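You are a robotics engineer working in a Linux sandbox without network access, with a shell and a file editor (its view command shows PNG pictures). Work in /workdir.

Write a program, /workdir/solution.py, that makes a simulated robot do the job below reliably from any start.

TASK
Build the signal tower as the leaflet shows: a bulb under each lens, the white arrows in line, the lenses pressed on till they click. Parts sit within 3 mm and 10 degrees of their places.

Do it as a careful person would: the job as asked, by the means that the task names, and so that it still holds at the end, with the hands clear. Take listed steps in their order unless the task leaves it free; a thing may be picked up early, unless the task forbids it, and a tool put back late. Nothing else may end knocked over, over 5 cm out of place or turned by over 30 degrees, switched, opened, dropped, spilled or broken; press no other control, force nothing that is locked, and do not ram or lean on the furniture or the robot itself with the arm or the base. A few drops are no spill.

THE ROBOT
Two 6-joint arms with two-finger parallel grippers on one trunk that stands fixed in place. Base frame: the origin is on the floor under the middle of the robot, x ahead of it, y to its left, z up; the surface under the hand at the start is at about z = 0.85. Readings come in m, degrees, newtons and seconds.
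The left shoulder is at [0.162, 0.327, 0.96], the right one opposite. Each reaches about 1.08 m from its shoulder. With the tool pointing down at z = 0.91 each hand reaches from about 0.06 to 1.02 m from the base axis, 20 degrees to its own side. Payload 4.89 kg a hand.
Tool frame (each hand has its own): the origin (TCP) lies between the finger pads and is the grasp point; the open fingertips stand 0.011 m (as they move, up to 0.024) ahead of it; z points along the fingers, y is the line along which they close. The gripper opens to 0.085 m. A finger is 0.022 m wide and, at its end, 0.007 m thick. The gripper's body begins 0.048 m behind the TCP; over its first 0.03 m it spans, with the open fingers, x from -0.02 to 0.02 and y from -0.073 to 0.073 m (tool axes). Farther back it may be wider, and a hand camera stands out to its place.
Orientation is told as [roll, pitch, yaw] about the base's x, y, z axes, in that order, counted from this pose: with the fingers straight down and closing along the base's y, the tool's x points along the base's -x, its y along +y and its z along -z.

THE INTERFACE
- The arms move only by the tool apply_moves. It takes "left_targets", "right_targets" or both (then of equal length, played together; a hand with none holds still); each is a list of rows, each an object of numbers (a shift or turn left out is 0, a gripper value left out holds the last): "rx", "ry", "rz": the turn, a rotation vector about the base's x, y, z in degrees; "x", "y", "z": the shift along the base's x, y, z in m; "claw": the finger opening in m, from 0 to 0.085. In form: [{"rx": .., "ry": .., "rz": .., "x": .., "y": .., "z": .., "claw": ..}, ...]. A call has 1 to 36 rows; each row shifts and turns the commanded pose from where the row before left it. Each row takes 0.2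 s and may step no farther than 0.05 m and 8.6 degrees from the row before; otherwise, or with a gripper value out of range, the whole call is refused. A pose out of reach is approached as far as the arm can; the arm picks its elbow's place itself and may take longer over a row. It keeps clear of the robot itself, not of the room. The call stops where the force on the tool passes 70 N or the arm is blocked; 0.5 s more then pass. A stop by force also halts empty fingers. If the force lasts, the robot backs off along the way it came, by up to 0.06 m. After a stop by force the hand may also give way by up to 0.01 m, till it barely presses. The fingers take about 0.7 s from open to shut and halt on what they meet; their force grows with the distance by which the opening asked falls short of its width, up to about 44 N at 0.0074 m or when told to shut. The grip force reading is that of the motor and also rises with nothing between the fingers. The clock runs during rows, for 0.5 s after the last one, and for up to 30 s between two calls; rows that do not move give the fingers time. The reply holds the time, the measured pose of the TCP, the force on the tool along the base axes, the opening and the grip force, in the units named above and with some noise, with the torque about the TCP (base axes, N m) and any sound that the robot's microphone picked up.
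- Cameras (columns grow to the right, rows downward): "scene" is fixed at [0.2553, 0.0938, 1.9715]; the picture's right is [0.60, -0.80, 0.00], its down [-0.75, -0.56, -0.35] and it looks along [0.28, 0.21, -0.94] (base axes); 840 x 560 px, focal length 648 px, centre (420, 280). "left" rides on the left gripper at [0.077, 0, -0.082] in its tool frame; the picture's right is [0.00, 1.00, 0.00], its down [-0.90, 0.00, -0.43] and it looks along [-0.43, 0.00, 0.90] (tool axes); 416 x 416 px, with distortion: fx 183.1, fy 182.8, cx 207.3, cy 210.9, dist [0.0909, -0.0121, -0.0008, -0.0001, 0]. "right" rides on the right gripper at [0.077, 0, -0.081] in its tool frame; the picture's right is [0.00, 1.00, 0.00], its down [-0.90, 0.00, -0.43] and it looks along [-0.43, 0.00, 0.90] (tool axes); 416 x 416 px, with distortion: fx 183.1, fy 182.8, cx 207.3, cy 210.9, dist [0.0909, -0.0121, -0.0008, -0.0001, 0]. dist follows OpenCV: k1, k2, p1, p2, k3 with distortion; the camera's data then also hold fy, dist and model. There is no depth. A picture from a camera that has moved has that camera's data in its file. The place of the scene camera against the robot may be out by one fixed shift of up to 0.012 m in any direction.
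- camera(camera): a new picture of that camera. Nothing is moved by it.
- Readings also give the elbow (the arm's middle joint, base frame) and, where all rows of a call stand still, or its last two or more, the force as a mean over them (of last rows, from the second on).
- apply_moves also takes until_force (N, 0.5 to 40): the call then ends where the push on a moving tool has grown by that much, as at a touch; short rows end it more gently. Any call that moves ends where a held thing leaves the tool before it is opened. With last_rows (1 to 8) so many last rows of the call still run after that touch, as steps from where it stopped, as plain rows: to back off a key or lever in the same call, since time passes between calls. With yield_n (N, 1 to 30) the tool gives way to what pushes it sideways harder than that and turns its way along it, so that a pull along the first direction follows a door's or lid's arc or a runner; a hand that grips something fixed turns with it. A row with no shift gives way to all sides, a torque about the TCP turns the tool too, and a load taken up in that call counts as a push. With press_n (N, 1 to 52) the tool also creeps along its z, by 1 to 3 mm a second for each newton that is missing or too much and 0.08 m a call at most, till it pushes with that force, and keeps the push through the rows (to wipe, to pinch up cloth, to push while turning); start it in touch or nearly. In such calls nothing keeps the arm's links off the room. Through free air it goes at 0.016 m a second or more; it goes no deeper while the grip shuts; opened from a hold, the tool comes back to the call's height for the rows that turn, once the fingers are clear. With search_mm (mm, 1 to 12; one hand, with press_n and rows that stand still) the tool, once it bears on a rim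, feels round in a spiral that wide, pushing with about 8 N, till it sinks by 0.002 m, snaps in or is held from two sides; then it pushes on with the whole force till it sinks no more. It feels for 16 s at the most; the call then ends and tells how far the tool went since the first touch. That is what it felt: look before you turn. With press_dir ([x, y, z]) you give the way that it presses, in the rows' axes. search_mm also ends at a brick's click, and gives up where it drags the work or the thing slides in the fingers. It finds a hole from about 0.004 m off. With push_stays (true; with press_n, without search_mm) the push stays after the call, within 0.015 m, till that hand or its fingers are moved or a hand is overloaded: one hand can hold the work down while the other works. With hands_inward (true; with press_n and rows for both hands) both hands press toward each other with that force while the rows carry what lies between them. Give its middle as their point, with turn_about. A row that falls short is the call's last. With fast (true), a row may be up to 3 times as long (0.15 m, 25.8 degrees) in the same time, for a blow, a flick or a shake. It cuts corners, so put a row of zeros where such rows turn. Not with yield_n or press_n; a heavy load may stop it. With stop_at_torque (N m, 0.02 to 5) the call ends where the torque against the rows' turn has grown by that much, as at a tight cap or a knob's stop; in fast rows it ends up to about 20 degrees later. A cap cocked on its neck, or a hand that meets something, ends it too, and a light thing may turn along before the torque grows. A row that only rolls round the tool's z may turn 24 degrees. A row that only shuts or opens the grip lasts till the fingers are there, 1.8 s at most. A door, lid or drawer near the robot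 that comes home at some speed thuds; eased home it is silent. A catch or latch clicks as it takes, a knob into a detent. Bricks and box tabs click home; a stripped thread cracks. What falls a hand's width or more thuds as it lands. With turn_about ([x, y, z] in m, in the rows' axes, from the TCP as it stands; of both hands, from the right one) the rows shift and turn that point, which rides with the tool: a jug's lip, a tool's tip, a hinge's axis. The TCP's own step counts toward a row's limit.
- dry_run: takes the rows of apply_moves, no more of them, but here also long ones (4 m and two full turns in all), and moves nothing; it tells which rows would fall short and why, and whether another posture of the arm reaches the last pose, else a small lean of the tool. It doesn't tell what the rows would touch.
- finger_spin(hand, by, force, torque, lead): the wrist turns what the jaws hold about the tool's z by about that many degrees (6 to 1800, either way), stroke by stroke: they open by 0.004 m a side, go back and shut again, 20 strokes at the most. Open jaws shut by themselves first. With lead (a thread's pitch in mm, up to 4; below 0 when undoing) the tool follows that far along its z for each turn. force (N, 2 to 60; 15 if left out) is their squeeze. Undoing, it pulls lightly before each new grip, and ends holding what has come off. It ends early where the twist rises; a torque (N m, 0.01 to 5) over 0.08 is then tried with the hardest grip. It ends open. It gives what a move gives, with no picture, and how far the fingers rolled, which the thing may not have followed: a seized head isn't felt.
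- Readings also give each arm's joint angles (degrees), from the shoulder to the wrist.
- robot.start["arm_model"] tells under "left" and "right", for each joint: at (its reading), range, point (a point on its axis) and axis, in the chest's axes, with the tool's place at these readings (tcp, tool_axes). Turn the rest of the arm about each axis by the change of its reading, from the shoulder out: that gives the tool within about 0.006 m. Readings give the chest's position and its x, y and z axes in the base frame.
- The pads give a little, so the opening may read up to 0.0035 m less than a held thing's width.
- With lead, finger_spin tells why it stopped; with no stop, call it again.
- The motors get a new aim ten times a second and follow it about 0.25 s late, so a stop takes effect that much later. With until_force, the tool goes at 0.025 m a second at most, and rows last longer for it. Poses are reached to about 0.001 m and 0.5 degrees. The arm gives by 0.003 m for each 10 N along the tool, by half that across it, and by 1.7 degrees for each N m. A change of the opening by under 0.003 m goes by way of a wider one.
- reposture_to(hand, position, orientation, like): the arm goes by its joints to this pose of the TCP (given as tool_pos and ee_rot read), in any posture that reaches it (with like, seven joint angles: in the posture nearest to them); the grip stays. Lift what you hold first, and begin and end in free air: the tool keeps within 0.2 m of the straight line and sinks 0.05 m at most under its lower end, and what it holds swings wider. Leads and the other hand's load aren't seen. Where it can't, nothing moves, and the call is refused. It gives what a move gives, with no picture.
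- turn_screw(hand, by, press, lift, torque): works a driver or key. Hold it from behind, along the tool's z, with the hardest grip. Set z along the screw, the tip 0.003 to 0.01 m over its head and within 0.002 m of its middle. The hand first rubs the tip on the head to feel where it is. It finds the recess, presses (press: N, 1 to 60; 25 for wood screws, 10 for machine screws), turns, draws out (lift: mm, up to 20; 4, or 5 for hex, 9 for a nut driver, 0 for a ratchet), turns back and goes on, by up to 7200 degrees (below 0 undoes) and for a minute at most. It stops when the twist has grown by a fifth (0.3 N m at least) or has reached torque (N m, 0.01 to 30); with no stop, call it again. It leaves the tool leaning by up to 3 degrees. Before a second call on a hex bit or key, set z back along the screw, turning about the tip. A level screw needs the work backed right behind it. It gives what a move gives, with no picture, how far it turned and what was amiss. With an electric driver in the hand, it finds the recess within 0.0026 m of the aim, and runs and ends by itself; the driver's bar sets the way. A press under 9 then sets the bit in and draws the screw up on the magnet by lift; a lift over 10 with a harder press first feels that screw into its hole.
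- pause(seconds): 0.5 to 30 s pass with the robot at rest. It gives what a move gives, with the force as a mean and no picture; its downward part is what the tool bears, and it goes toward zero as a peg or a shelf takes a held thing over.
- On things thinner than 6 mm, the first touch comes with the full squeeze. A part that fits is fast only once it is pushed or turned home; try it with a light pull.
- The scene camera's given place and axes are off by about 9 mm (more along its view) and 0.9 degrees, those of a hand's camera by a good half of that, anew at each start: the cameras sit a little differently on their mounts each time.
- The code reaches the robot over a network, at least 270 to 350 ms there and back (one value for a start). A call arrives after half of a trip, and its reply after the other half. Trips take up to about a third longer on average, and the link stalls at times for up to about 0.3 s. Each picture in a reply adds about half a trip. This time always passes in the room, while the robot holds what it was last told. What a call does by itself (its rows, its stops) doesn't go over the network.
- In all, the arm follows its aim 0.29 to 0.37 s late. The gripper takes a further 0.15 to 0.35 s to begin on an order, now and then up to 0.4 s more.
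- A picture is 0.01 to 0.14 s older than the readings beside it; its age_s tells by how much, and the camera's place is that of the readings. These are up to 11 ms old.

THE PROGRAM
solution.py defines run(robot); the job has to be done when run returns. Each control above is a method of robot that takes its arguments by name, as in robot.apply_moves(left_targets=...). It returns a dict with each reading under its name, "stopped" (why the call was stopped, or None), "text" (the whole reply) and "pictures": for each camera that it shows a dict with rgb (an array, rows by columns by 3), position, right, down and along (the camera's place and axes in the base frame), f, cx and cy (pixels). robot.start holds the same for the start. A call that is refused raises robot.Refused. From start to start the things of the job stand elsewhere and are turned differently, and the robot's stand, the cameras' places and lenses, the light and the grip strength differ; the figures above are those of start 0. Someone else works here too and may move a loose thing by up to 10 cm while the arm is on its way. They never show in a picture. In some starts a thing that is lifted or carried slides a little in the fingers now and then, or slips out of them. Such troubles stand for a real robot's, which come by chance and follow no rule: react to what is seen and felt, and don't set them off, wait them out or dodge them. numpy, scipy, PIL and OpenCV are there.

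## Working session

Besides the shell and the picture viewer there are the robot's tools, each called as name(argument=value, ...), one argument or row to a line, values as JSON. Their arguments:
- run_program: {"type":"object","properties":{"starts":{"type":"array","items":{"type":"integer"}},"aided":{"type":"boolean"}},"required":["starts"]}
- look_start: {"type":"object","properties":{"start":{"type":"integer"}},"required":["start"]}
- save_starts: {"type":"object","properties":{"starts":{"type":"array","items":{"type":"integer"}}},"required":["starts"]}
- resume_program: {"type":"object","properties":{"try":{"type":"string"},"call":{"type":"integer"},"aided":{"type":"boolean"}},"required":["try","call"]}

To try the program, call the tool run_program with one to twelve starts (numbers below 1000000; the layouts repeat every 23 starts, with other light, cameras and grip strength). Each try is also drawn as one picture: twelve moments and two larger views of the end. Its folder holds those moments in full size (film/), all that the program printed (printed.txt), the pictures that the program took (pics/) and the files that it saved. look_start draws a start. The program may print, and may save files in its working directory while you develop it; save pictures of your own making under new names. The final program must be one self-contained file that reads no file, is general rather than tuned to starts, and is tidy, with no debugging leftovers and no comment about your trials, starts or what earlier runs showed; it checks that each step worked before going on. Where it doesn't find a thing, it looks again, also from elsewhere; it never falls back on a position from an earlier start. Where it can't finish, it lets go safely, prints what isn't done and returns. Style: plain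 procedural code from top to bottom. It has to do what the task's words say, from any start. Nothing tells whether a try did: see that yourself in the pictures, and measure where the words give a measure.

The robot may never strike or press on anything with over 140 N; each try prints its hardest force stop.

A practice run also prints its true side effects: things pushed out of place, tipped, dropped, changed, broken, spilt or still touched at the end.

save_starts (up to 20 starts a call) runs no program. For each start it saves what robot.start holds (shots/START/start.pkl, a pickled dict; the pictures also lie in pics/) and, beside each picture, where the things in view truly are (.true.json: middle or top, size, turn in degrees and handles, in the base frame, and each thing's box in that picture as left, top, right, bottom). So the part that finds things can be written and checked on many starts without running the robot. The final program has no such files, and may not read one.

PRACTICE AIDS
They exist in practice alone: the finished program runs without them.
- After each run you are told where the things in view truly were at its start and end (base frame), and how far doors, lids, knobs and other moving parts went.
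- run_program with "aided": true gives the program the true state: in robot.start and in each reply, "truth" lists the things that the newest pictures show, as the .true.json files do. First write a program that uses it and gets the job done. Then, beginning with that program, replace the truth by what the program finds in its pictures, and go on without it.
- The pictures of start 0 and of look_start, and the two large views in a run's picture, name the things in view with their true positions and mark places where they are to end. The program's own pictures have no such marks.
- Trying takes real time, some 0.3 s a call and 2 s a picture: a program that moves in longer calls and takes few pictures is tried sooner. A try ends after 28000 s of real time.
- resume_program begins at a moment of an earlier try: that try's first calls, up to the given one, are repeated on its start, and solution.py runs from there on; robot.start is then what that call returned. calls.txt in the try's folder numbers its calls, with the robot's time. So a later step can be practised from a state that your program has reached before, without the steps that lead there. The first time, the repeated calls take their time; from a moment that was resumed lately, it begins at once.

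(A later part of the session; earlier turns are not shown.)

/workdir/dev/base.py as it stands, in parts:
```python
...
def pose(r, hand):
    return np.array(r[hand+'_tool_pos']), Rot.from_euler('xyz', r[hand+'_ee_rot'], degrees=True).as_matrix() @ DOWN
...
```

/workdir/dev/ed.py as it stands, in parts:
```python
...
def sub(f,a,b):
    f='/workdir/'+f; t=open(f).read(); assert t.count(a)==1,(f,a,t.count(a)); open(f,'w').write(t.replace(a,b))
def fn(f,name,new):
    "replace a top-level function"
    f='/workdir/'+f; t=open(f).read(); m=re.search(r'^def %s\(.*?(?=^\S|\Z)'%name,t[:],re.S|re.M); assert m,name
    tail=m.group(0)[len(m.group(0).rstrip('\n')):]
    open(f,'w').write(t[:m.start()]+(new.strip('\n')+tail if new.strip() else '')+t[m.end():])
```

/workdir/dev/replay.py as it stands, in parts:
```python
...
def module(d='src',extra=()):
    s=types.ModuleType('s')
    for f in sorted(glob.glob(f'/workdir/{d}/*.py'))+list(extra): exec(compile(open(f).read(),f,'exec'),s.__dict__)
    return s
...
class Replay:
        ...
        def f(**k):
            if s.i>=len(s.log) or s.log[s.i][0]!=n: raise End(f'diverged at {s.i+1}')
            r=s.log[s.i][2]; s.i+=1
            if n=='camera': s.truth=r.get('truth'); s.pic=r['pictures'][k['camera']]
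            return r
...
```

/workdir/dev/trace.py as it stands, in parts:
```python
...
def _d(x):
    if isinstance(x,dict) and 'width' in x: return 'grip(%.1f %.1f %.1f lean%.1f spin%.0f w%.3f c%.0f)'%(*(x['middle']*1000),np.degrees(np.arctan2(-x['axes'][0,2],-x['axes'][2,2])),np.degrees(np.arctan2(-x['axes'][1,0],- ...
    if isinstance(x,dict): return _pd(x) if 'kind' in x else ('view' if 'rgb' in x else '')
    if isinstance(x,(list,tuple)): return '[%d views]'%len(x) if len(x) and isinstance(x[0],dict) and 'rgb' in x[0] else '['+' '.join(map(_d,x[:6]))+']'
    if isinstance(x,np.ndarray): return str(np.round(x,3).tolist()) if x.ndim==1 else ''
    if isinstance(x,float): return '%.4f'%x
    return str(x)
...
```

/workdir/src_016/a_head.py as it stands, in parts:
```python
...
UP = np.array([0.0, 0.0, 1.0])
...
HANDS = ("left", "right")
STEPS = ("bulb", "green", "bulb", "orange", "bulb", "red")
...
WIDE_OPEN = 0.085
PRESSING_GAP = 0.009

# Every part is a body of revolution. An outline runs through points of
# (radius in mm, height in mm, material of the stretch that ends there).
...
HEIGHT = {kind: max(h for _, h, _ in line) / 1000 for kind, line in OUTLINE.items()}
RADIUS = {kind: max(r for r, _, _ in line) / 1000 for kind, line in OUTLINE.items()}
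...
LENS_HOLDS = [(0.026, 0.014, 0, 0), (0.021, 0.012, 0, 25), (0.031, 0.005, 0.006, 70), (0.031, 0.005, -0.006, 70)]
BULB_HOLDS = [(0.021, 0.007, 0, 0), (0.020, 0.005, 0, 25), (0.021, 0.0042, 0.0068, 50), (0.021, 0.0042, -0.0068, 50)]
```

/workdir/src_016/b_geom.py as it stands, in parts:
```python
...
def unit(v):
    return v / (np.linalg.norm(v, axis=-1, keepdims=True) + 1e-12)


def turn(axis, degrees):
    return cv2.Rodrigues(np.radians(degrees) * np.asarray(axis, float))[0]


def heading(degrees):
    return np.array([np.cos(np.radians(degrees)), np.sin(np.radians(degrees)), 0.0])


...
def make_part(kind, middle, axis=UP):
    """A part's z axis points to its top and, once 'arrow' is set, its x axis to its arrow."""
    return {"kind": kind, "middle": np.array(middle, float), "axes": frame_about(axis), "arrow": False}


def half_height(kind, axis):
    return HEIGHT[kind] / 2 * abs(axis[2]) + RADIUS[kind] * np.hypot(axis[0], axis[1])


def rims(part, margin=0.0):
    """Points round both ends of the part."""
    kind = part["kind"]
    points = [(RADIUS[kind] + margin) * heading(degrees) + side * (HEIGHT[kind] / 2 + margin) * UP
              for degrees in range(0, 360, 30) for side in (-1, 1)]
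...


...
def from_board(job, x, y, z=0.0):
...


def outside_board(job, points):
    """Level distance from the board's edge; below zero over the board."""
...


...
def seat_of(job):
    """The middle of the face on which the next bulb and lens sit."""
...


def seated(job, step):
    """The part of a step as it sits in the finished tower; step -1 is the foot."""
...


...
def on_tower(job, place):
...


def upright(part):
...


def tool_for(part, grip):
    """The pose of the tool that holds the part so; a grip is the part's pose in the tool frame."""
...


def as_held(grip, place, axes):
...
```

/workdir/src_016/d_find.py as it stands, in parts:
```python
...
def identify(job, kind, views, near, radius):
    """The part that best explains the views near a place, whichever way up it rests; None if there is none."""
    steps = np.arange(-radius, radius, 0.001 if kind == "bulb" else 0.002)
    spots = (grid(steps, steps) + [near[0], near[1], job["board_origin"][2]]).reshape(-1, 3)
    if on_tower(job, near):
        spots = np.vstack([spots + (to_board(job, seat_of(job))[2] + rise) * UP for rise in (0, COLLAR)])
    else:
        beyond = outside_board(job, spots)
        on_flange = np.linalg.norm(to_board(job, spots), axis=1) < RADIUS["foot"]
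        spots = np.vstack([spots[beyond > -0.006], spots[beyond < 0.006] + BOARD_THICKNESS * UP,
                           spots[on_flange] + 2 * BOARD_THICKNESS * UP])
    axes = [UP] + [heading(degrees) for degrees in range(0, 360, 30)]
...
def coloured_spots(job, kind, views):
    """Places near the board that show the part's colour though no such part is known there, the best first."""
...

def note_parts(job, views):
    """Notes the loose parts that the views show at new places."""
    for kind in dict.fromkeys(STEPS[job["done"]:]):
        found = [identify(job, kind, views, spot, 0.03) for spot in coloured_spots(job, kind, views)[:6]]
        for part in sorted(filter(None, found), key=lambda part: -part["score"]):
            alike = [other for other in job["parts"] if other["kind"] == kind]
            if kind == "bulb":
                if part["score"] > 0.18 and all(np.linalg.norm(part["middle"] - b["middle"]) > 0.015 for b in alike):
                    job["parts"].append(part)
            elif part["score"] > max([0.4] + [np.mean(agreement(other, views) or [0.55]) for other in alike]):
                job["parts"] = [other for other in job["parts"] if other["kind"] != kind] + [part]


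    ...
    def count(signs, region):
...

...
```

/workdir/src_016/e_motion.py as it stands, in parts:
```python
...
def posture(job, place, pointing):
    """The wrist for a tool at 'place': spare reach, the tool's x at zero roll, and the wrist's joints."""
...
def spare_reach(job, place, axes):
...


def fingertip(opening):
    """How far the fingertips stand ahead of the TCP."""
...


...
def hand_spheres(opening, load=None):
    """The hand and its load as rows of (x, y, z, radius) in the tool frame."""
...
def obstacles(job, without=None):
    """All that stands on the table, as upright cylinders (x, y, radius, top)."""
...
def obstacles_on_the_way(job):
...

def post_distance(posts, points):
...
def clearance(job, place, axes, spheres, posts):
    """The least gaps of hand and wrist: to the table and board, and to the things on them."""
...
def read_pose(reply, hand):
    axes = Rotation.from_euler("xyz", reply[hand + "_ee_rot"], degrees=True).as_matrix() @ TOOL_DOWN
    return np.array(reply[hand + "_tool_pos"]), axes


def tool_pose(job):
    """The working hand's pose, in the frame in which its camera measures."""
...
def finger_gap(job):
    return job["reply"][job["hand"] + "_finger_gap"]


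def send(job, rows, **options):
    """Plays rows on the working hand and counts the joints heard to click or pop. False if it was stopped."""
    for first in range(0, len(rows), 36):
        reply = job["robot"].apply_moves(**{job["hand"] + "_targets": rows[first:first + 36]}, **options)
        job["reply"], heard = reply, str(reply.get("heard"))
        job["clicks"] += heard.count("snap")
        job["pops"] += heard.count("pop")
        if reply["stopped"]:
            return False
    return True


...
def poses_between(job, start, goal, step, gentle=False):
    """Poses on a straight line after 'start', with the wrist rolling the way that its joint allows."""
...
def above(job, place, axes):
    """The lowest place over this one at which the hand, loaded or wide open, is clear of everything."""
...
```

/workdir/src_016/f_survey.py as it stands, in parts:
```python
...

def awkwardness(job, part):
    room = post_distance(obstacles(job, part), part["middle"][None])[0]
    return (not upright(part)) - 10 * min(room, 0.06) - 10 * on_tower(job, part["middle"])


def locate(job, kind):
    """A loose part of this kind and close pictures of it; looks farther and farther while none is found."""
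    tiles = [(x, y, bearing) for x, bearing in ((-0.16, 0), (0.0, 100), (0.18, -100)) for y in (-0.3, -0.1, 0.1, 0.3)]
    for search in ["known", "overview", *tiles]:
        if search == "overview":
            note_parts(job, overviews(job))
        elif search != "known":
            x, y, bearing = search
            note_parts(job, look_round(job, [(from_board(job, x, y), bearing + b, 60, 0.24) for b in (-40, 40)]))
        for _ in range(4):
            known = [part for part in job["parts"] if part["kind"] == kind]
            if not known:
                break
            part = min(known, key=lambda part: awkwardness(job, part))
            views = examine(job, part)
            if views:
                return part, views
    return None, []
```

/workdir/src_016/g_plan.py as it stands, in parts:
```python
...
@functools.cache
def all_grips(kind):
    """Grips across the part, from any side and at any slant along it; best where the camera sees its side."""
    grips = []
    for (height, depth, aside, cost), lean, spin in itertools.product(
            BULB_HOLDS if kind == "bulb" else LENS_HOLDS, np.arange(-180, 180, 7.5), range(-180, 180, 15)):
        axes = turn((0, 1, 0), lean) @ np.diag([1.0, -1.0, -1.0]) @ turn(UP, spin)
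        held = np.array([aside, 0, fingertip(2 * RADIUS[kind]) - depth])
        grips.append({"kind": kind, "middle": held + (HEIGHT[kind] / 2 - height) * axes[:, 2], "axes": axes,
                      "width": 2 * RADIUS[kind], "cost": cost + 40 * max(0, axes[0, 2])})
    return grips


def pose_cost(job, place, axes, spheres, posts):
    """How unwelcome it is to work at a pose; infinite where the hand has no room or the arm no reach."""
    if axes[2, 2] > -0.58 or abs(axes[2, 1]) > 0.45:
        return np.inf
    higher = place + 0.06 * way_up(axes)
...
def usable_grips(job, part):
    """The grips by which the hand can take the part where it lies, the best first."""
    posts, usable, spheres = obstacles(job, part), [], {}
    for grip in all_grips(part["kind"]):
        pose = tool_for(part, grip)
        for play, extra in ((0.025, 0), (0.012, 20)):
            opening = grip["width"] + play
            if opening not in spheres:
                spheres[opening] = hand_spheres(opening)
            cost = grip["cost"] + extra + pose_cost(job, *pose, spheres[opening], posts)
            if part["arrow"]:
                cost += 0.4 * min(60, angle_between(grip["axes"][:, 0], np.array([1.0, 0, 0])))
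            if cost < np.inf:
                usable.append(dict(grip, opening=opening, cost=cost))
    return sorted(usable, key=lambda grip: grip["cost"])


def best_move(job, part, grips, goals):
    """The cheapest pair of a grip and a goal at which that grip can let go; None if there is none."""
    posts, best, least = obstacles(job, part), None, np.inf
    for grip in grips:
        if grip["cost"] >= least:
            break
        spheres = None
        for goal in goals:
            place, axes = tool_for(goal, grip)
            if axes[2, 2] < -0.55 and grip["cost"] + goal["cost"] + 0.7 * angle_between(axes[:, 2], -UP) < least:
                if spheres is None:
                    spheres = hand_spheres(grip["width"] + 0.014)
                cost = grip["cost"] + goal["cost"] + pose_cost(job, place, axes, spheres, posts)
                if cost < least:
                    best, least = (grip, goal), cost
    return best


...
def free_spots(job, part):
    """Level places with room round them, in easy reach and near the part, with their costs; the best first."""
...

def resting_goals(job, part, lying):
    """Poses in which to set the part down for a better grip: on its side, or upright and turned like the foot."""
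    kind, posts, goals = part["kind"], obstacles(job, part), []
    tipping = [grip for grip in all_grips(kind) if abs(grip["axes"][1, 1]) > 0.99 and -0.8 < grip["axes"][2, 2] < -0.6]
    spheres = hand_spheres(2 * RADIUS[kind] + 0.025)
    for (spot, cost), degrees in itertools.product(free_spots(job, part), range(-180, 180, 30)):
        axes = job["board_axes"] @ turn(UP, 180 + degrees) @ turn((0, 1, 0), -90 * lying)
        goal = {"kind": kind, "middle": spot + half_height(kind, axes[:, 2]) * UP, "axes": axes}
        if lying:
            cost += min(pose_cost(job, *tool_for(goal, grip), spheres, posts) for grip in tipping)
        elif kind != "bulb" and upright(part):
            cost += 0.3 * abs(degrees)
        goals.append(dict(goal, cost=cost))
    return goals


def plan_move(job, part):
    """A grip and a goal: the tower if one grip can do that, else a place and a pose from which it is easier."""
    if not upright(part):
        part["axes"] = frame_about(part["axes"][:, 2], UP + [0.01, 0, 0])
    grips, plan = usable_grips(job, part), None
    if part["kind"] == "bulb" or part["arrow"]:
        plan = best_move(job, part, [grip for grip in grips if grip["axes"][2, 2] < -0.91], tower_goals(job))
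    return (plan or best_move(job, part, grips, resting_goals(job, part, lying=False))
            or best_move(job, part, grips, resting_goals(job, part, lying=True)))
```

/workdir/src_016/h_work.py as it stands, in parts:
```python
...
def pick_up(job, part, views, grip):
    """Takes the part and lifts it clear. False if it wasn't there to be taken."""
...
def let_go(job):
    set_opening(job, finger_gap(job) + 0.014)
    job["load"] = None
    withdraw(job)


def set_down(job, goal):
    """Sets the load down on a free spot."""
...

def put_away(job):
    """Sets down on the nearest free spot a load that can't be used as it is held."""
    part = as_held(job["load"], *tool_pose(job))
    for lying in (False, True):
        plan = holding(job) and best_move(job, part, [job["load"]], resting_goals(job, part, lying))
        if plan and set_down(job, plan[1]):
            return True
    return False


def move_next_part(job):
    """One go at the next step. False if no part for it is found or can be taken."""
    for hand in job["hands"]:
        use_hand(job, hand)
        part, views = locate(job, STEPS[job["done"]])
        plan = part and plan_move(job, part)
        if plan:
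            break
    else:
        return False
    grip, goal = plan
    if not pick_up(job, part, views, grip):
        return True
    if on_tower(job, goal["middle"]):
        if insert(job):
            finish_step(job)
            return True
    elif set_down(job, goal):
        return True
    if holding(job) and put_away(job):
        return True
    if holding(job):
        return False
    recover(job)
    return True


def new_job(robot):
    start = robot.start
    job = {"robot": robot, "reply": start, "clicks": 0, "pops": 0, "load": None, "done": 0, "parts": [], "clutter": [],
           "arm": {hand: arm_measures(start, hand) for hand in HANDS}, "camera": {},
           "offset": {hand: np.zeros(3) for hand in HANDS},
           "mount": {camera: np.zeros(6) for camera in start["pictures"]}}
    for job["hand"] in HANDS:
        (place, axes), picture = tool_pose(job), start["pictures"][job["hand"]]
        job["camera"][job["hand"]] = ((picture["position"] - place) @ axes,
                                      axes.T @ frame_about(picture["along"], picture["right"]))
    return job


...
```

```bash
cd /workdir/dev && python3 - <<'E'
from ed import *
fn('src/e_motion.py','route','''
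def raised(job, pose, height):
    """The pose lifted to a height, and drawn in as far as the arm's reach needs."""
    base = job["arm"][job["hand"]]["base"]
    place = np.r_[pose[0][:2], max(height, pose[0][2])]
    while np.linalg.norm((place - base)[:2]) > 0.6 and posture(job, place, pose[1][:, 2])[0] < 0.005:
        place = place - 0.005 * unit((place - base) * [1, 1, 0])
    return place, pose[1]


def route(job, goal):
    """Corners of a clear way to the goal pose: straight, else as low over the top as may be, else winding."""
    start = tool_pose(job)
    spheres, posts = hand_spheres(finger_gap(job), job["load"]), obstacles_on_the_way(job)
    ends = [(pose[0], min(clearance(job, *pose, spheres, posts)) - 0.002) for pose in (start, goal)]
    least_spare = min(0.0, posture(job, start[0], start[1][:, 2])[0]) - 0.002

    def is_clear(pose):
        need = min([0.022] + [gap + 0.2 * max(0, np.linalg.norm(pose[0] - end) - 0.1)
                              + 0.2 * np.linalg.norm((pose[0] - end)[:2]) for end, gap in ends])
        return (posture(job, pose[0], pose[1][:, 2])[0] > least_spare
                and min(clearance(job, *pose, spheres, posts)) > need)

    def passable(corners):
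        return all(is_clear(pose) for a, b in zip(corners, corners[1:]) for pose in poses_between(job, a, b, 0.012))

    heights = np.arange(0.09, 0.41, 0.03) + job["board_origin"][2]
    ways = [[[end]] + [[end, raised(job, end, height)] for height in heights if height > end[0][2] + 0.01]
            for end in (start, goal)]
    ways = [list(filter(passable, from_end)) for from_end in ways]
    for out, back in sorted(itertools.product(*ways), key=lambda pair: pair[0][-1][0][2] + pair[1][-1][0][2]):
        if passable([out[-1], back[-1]]):
            return out + back[::-1]
    for attempt in range(600):
        own, other = ways[attempt % 2], ways[1 - attempt % 2]
        way = own[job["dice"].integers(len(own))]
        corner = (way[-1][0] + job["dice"].normal(0.025 * UP, 0.025),
                  turn(job["dice"].normal(0, [1, 1, 2]), 7) @ way[-1][1])
        if corner[1][2, 2] < -0.55 and spare_reach(job, *corner) > 0 and passable([way[-1], corner]):
            own.append(way + [corner])
            rest = other[job["dice"].integers(len(other))]
            if passable([corner, rest[-1]]):
                return rest + own[-1][::-1] if attempt % 2 else own[-1] + rest[::-1]
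    return None
''')
sub('src/h_work.py','''"offset": {hand: np.zeros(3) for hand in HANDS},''','''"offset": {hand: np.zeros(3) for hand in HANDS}, "failed": [], "dice": np.random.default_rng(0),''')
fn('src/g_plan.py','all_grips','''
def all_grips(kind):
    """Grips across the part, from any side and at any slant, best where the camera sees its side; and by its ends."""
    grips = []
    for (height, depth, aside, cost), lean in itertools.product(
            BULB_HOLDS if kind == "bulb" else LENS_HOLDS, np.arange(-180, 180, 7.5)):
        held = np.array([aside, 0, fingertip(2 * RADIUS[kind]) - depth])
        for spin in range(-180, 180, 15):
            axes = turn((0, 1, 0), lean) @ np.diag([1.0, -1.0, -1.0]) @ turn(UP, spin)
            grips.append({"kind": kind, "middle": held + (HEIGHT[kind] / 2 - height) * axes[:, 2], "axes": axes,
                          "width": 2 * RADIUS[kind], "cost": cost + 40 * max(0, axes[0, 2])})
        for side in (90, -90):
            grips.append({"kind": kind, "middle": np.array([aside, 0, fingertip(HEIGHT[kind]) - depth + 0.001]),
                          "axes": turn((0, 1, 0), lean) @ turn((1, 0, 0), side), "width": HEIGHT[kind], "cost": cost})
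    return grips
''')
sub('src/g_plan.py','''            if cost < np.inf:
''','''            if cost < np.inf:
                cost += 100 * sum(np.linalg.norm(place - pose[0]) < 0.02 and np.trace(axes.T @ pose[1]) > 2.85
                                  for place, axes in job["failed"])
''')
sub('src/h_work.py','''    if not pick_up(job, part, views, grip):
''','''    if not pick_up(job, part, views, grip):
        job["failed"].append(tool_for(part, grip))
''')
fn('src/d_find.py','note_parts','''
def note_parts(job, views):
    """Notes the loose parts that the views show at new places."""
    for kind in dict.fromkeys(STEPS[job["done"]:]):
        found = [identify(job, kind, views, spot, 0.03) for spot in coloured_spots(job, kind, views)[:6]]
        for part in sorted(filter(None, found), key=lambda part: -part["score"]):
            apart = [np.linalg.norm(part["middle"] - other["middle"]) for other in job["parts"] if other["kind"] == kind]
            if part["score"] > (0.18 if kind == "bulb" else 0.45) and min(apart, default=1) > 1.8 * RADIUS[kind]:
                job["parts"].append(part)
''')
fn('src/f_survey.py','awkwardness','''
def urgency(job, part):
    """Of several like parts, the surest and freest goes first, and a far one before the tower is in its way."""
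    others = [np.linalg.norm(part["middle"] - other["middle"]) for other in job["parts"] if other is not part]
    reach = np.linalg.norm(part["middle"] - job["arm"][job["hand"]]["base"])
    return 10 * on_tower(job, part["middle"]) + 5 * min(part.get("score", 1), 0.65) + 10 * min([0.07] + others) + reach
''')
sub('src/f_survey.py','min(known, key=lambda part: awkwardness(job, part))','max(known, key=lambda part: urgency(job, part))')
E
cat > mc.py <<'E'
# planner coverage
from replay import *
import json,time
from scipy.spatial.transform import Rotation
s=module(); st=Replay('016_start16').start
feet=[(.53,.37,0),(.53,.42,0),(.63,.37,0),(.58,.42,0),(.742,-.078,-45),(.778,-.184,-45),(.778,.028,-45),(.813,-.148,-45),(.742,-.007,-45)]
rng=np.random.default_rng(int(sys.argv[1])); out=[]
def put(job,pose,gap):
    h=job['hand']; job['reply']=dict(job['reply'],**{h+'_tool_pos':pose[0],h+'_ee_rot':Rotation.from_matrix(pose[1]@s.TOOL_DOWN).as_euler('xyz',degrees=True),h+'_finger_gap':gap})
while len(out)<int(sys.argv[2]):
    job=s.new_job(types.SimpleNamespace(start=st)); f=feet[rng.integers(len(feet))]
    job.update(board_origin=np.array([*f[:2],.85]),board_axes=s.turn(s.UP,f[2]),done=int(rng.integers(6)))
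    job['hands']=sorted(s.HANDS,key=lambda h:np.linalg.norm(job['arm'][h]['base']-job['board_origin']))
    job['clutter']=[(*s.from_board(job,*q)[:2],0.025,0.975) for q in [(0.13,-0.053),(0.182,-0.106),(0.18,0),(0.232,-0.051),(0.229,0.054),(0.283,0.108)]]
    k=s.STEPS[job['done']]; u,v=rng.uniform(-.2,.2),rng.uniform(-.36,.36); mode=rng.choice(['up','lie','lie','down' if k!='bulb' else 'lie'])
    az=rng.uniform(-180,180); ax={'up':s.UP,'down':-s.UP,'lie':s.heading(az+f[2])}[mode]; p=s.from_board(job,u,v); ob=s.outside_board(job,p)
    part=s.make_part(k,p+s.UP*(s.half_height(k,ax)+.012*(ob<0)),ax); part['arrow']=mode=='up' and k!='bulb'; part['axes']=part['axes']@s.turn(s.UP,az)
    R=np.vstack([s.rims(part),part['middle']])
    if s.post_distance(s.obstacles(job),R).min()<0 or (ob>0 and s.outside_board(job,R).min()<0): continue
    job['parts']=[part]; t=time.time(); res='noplan'
    for job['hand'] in job['hands']:
        plan=s.plan_move(job,part)
        if plan: break
    if plan:
        g,goal=plan; P=s.tool_for(part,g); A=(s.above(job,*P),P[1]); res='noroute1'
        put(job,(s.seat_of(job)+.08*s.UP,s.turn(s.UP,f[2])@s.TOOL_DOWN),.085)
        if s.route(job,A):
            job['load']=g; job['parts']=[]; put(job,P,g['width']); put(job,(s.above(job,*P),P[1]),g['width']); Q=s.tool_for(goal,g)
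            res='ok' if s.route(job,(s.above(job,*Q),Q[1])) else 'noroute2'
    out.append(res)
    if res!='ok': print(res,f,k,job['done'],mode,'uv %.3f %.3f az%.0f'%(u,v,az),'reach %.2f'%min(np.linalg.norm((p-job['arm'][h]['base'])[:2]) for h in s.HANDS),'%.0fs'%(time.time()-t),flush=True)
print({r:out.count(r) for r in set(out)})
E
export OMP_NUM_THREADS=1 OPENBLAS_NUM_THREADS=1; time (timeout 560 python3 mc.py 1 110 > mc1.txt & timeout 560 python3 mc.py 2 110 > mc2.txt; wait); sort mc1.txt mc2.txt
```

```text
noplan (0.53, 0.37, 0) bulb 0 lie uv 0.101 0.027 az104 reach 0.57 2s
noplan (0.53, 0.37, 0) bulb 4 lie uv 0.062 -0.050 az48 reach 0.54 2s
noplan (0.53, 0.37, 0) bulb 4 lie uv 0.133 -0.103 az112 reach 0.62 3s
noplan (0.53, 0.42, 0) green 1 down uv 0.186 0.248 az6 reach 0.70 5s
noplan (0.53, 0.42, 0) red 5 down uv 0.185 -0.252 az-6 reach 0.70 5s
noplan (0.53, 0.42, 0) red 5 down uv 0.185 -0.350 az104 reach 0.74 6s
noplan (0.58, 0.42, 0) bulb 2 lie uv 0.132 -0.001 az69 reach 0.65 2s
noplan (0.63, 0.37, 0) bulb 0 lie uv 0.191 0.083 az-88 reach 0.76 2s
noplan (0.63, 0.37, 0) green 1 down uv 0.107 -0.208 az-157 reach 0.72 5s
noplan (0.63, 0.37, 0) green 1 down uv 0.197 -0.329 az118 reach 0.86 4s
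noplan (0.742, -0.007, -45) bulb 0 lie uv 0.189 -0.167 az-87 reach 0.72 2s
noplan (0.742, -0.007, -45) bulb 4 lie uv -0.065 0.136 az-54 reach 0.79 2s
noplan (0.742, -0.007, -45) green 1 down uv -0.134 0.285 az-100 reach 0.80 5s
noplan (0.742, -0.007, -45) orange 3 down uv 0.108 -0.314 az-16 reach 0.55 6s
noplan (0.742, -0.007, -45) orange 3 down uv 0.114 -0.148 az9 reach 0.70 5s
noplan (0.742, -0.078, -45) green 1 down uv -0.005 0.282 az-11 reach 0.93 3s
noplan (0.742, -0.078, -45) orange 3 down uv -0.102 0.300 az-36 reach 0.85 4s
noplan (0.742, -0.078, -45) orange 3 down uv -0.162 0.224 az-76 reach 0.76 5s
noplan (0.742, -0.078, -45) orange 3 down uv 0.180 -0.256 az-68 reach 0.63 4s
noplan (0.742, -0.078, -45) red 5 down uv -0.073 0.305 az-10 reach 0.88 4s
noplan (0.742, -0.078, -45) red 5 up uv 0.169 0.313 az1 reach 1.10 3s
noplan (0.778, -0.184, -45) bulb 0 lie uv 0.099 0.274 az151 reach 1.05 2s
noplan (0.778, -0.184, -45) red 5 down uv -0.135 0.232 az99 reach 0.86 4s
noplan (0.778, -0.184, -45) red 5 up uv 0.120 0.225 az49 reach 1.01 3s
noplan (0.778, 0.028, -45) bulb 4 lie uv 0.163 -0.165 az-95 reach 0.75 3s
noplan (0.778, 0.028, -45) orange 3 lie uv 0.167 0.256 az-100 reach 1.07 2s
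noplan (0.778, 0.028, -45) red 5 down uv 0.101 0.153 az97 reach 0.97 3s
noplan (0.778, 0.028, -45) red 5 lie uv 0.115 0.001 az-99 reach 0.88 2s
noplan (0.813, -0.148, -45) green 1 up uv 0.171 0.205 az-73 reach 1.06 3s
noplan (0.813, -0.148, -45) green 1 up uv 0.185 0.182 az-58 reach 1.05 3s
noplan (0.813, -0.148, -45) red 5 down uv -0.063 -0.095 az-92 reach 0.69 6s
noplan (0.813, -0.148, -45) red 5 down uv 0.049 0.306 az5 reach 1.08 2s
{'ok': 92, 'noplan': 18}
{'ok': 96, 'noplan': 14}
real	3m57.068s
user	7m41.792s
sys	0m0.255s
```

```bash
cd /workdir/dev && python3 - <<'E'
from ed import *
fn('src/g_plan.py','resting_goals','''
def resting_goals(job, part, tilt):
    """Poses in which to set the part down for a better grip: upright and turned like the foot, or ready to be tipped."""
    kind, posts, goals = part["kind"], obstacles(job, part), []
    tipping = [grip for grip in all_grips(kind)
               if abs(grip["axes"][1, 1]) > 0.99 and 0.6 < grip["axes"][2, 2] * (1 if tilt > 90 else -1) < 0.8]
    spheres = hand_spheres(2 * RADIUS[kind] + 0.025)
    for (spot, cost), degrees in itertools.product(free_spots(job, part), range(-180, 180, 30)):
        axes = job["board_axes"] @ turn(UP, 180 + degrees) @ turn((0, 1, 0), -tilt)
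        goal = {"kind": kind, "middle": spot + half_height(kind, axes[:, 2]) * UP, "axes": axes}
        if tilt:
            cost += min(pose_cost(job, *tool_for(goal, grip), spheres, posts) for grip in tipping)
        elif kind != "bulb" and upright(part):
            cost += 0.3 * abs(degrees)
        goals.append(dict(goal, cost=cost))
    return goals


def resting_move(job, part, grips):
    """A grip and a free spot on which it can leave the part, as nearly upright as may be."""
    moves = (best_move(job, part, grips, resting_goals(job, part, tilt)) for tilt in (0, 90, 180))
    return next(filter(None, moves), None)
''')
sub('src/g_plan.py','''    return (plan or best_move(job, part, grips, resting_goals(job, part, lying=False))
            or best_move(job, part, grips, resting_goals(job, part, lying=True)))
''','''    return plan or resting_move(job, part, grips)
''')
sub('src/g_plan.py','((0.025, 0), (0.012, 20))','((0.025, 0), (0.013, 20), (0.007, 60))')
sub('src/g_plan.py','spheres = hand_spheres(grip["width"] + 0.014)','spheres = hand_spheres(grip["width"] + RELEASE_PLAY)')
sub('src/h_work.py','finger_gap(job) + 0.014','finger_gap(job) + RELEASE_PLAY')
sub('src/a_head.py','PRESSING_GAP = 0.009\n','PRESSING_GAP = 0.009\nRELEASE_PLAY = 0.014\n')
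fn('src/h_work.py','put_away','''
def put_away(job, source):
    """Sets down a load that can't be used as it is held: on a free spot, or else where it came from."""
    plan = resting_move(job, as_held(job["load"], *tool_pose(job)), [job["load"]])
    return (plan and set_down(job, plan[1])) or set_down(job, source)
''')
sub('src/h_work.py','put_away(job):\n        return True','put_away(job, part):\n        return True')
sub('src/e_motion.py','''        reply = job["robot"].apply_moves(**{job["hand"] + "_targets": rows[first:first + 36]}, **options)
''','''        try:
            reply = job["robot"].apply_moves(**{job["hand"] + "_targets": rows[first:first + 36]}, **options)
        except job["robot"].Refused as refusal:
            print("A move was refused:", refusal)
            return False
''')
E
cat > t16.py <<'E'
exec(open('mc.py').read().split('while len')[0].replace('s=module()',"s=module(extra=['/workdir/dev/trace.py'])"))
for f in feet[::2]+feet[5:8:2]:
    job=s.new_job(types.SimpleNamespace(start=st))
    job.update(board_origin=np.array([*f[:2],.85]),board_axes=s.turn(s.UP,f[2]),done=6)
    job['hand']=min(s.HANDS,key=lambda h:np.linalg.norm(job['arm'][h]['base']-job['board_origin']))
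    job['clutter']=[(*s.from_board(job,*q)[:2],0.025,0.975) for q in [(0.13,-0.053),(0.182,-0.106),(0.18,0),(0.232,-0.051),(0.229,0.054),(0.283,0.108)]]
    o=''
    for step in(1,3,5):
        lens=dict(s.seated(job,step),arrow=False); G=s.usable_grips(job,lens); o+=' | %d n%d'%(step,len(G))
        for b in(45,-45):
            c=lens['axes']@s.heading(b); g=min(G,key=lambda g:g['cost']-80*abs(s.tool_for(lens,g)[1][:,1]@c)); o+=' '+s._d(g).split('lean')[1]
    print(f,o)
E
export OMP_NUM_THREADS=1 OPENBLAS_NUM_THREADS=1; python3 t16.py 0; (timeout 500 python3 mc.py 1 110 > mc1.txt & timeout 500 python3 mc.py 2 110 > mc2.txt; wait); sort mc1.txt mc2.txt
```

```text
(0.53, 0.37, 0)  | 1 n591 52.5 spin-135 w0.075 c66) 52.5 spin-45 w0.075 c66) | 3 n1964 52.5 spin-135 w0.075 c66) 52.5 spin-45 w0.075 c66) | 5 n3963 -0.0 spin-135 w0.075 c0) -0.0 spin-45 w0.075 c0)
(0.63, 0.37, 0)  | 1 n603 52.5 spin-135 w0.075 c66) 52.5 spin-45 w0.075 c66) | 3 n1944 52.5 spin-135 w0.075 c66) 52.5 spin-45 w0.075 c66) | 5 n3924 -0.0 spin-135 w0.075 c0) -0.0 spin-45 w0.075 c0)
(0.742, -0.078, -45)  | 1 n357 52.5 spin-135 w0.075 c66) 52.5 spin-45 w0.075 c66) | 3 n1439 52.5 spin-135 w0.075 c66) 52.5 spin-45 w0.075 c66) | 5 n2940 -0.0 spin-135 w0.075 c0) -0.0 spin-45 w0.075 c0)
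(0.778, 0.028, -45)  | 1 n360 52.5 spin45 w0.075 c66) 52.5 spin-45 w0.075 c66) | 3 n1152 52.5 spin45 w0.075 c66) 52.5 spin-45 w0.075 c66) | 5 n2076 7.5 spin45 w0.075 c5) 7.5 spin-45 w0.075 c5)
(0.742, -0.007, -45)  | 1 n327 52.5 spin-135 w0.075 c66) 52.5 spin-45 w0.075 c66) | 3 n1236 52.5 spin-135 w0.075 c66) 52.5 spin-45 w0.075 c66) | 5 n2418 -0.0 spin-135 w0.075 c0) -0.0 spin-45 w0.075 c0)
(0.778, -0.184, -45)  | 1 n378 52.5 spin-135 w0.075 c66) 52.5 spin-45 w0.075 c66) | 3 n1462 52.5 spin-135 w0.075 c66) 52.5 spin-45 w0.075 c66) | 5 n2940 -0.0 spin-135 w0.075 c0) -0.0 spin-45 w0.075 c0)
(0.813, -0.148, -45)  | 1 n342 52.5 spin-135 w0.075 c66) 52.5 spin-45 w0.075 c66) | 3 n1230 52.5 spin-135 w0.075 c66) 52.5 spin-45 w0.075 c66) | 5 n2394 -0.0 spin-135 w0.075 c0) -0.0 spin-45 w0.075 c0)
noplan (0.53, 0.37, 0) bulb 0 lie uv 0.101 0.027 az104 reach 0.57 6s
noplan (0.53, 0.37, 0) bulb 4 lie uv 0.062 -0.050 az48 reach 0.54 5s
noplan (0.53, 0.37, 0) bulb 4 lie uv 0.133 -0.103 az112 reach 0.62 5s
noplan (0.58, 0.42, 0) bulb 2 lie uv 0.132 -0.001 az69 reach 0.65 5s
noplan (0.63, 0.37, 0) bulb 0 lie uv 0.191 0.083 az-88 reach 0.76 5s
noplan (0.742, -0.007, -45) bulb 0 lie uv 0.189 -0.167 az-87 reach 0.72 6s
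noplan (0.742, -0.078, -45) red 5 up uv 0.169 0.313 az1 reach 1.10 6s
noplan (0.778, -0.184, -45) bulb 0 lie uv 0.099 0.274 az151 reach 1.05 4s
noplan (0.778, -0.184, -45) red 5 up uv 0.120 0.225 az49 reach 1.01 6s
noplan (0.778, 0.028, -45) orange 3 lie uv 0.167 0.256 az-100 reach 1.07 5s
noplan (0.778, 0.028, -45) red 5 lie uv 0.115 0.001 az-99 reach 0.88 6s
noplan (0.813, -0.148, -45) green 1 up uv 0.171 0.205 az-73 reach 1.06 6s
noplan (0.813, -0.148, -45) green 1 up uv 0.185 0.182 az-58 reach 1.05 6s
{'noplan': 6, 'ok': 104}
{'ok': 103, 'noplan': 7}
```

```bash
cd /workdir; ls; ls runs | tail -30; wc -l src/*
```

```text
__pycache__
dev
ls.py
pics
runs
shots
solution.py
src
src_008
src_015
src_016
start0
v
009_start0
010_start0
011_start0
012_start0
013_start0
014_start0
015_start1
015_start10
015_start11
015_start14
015_start16
015_start17
015_start19
015_start2
015_start20
015_start5
015_start8
015_start9
016_start12
016_start13
016_start15
016_start16
016_start18
016_start21
016_start22
016_start26
016_start37
016_start4
016_start6
016_start7
   64 src/a_head.py
  104 src/b_geom.py
  215 src/c_vision.py
  237 src/d_find.py
  296 src/e_motion.py
  173 src/f_survey.py
  128 src/g_plan.py
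  278 src/h_work.py
 1495 total
```

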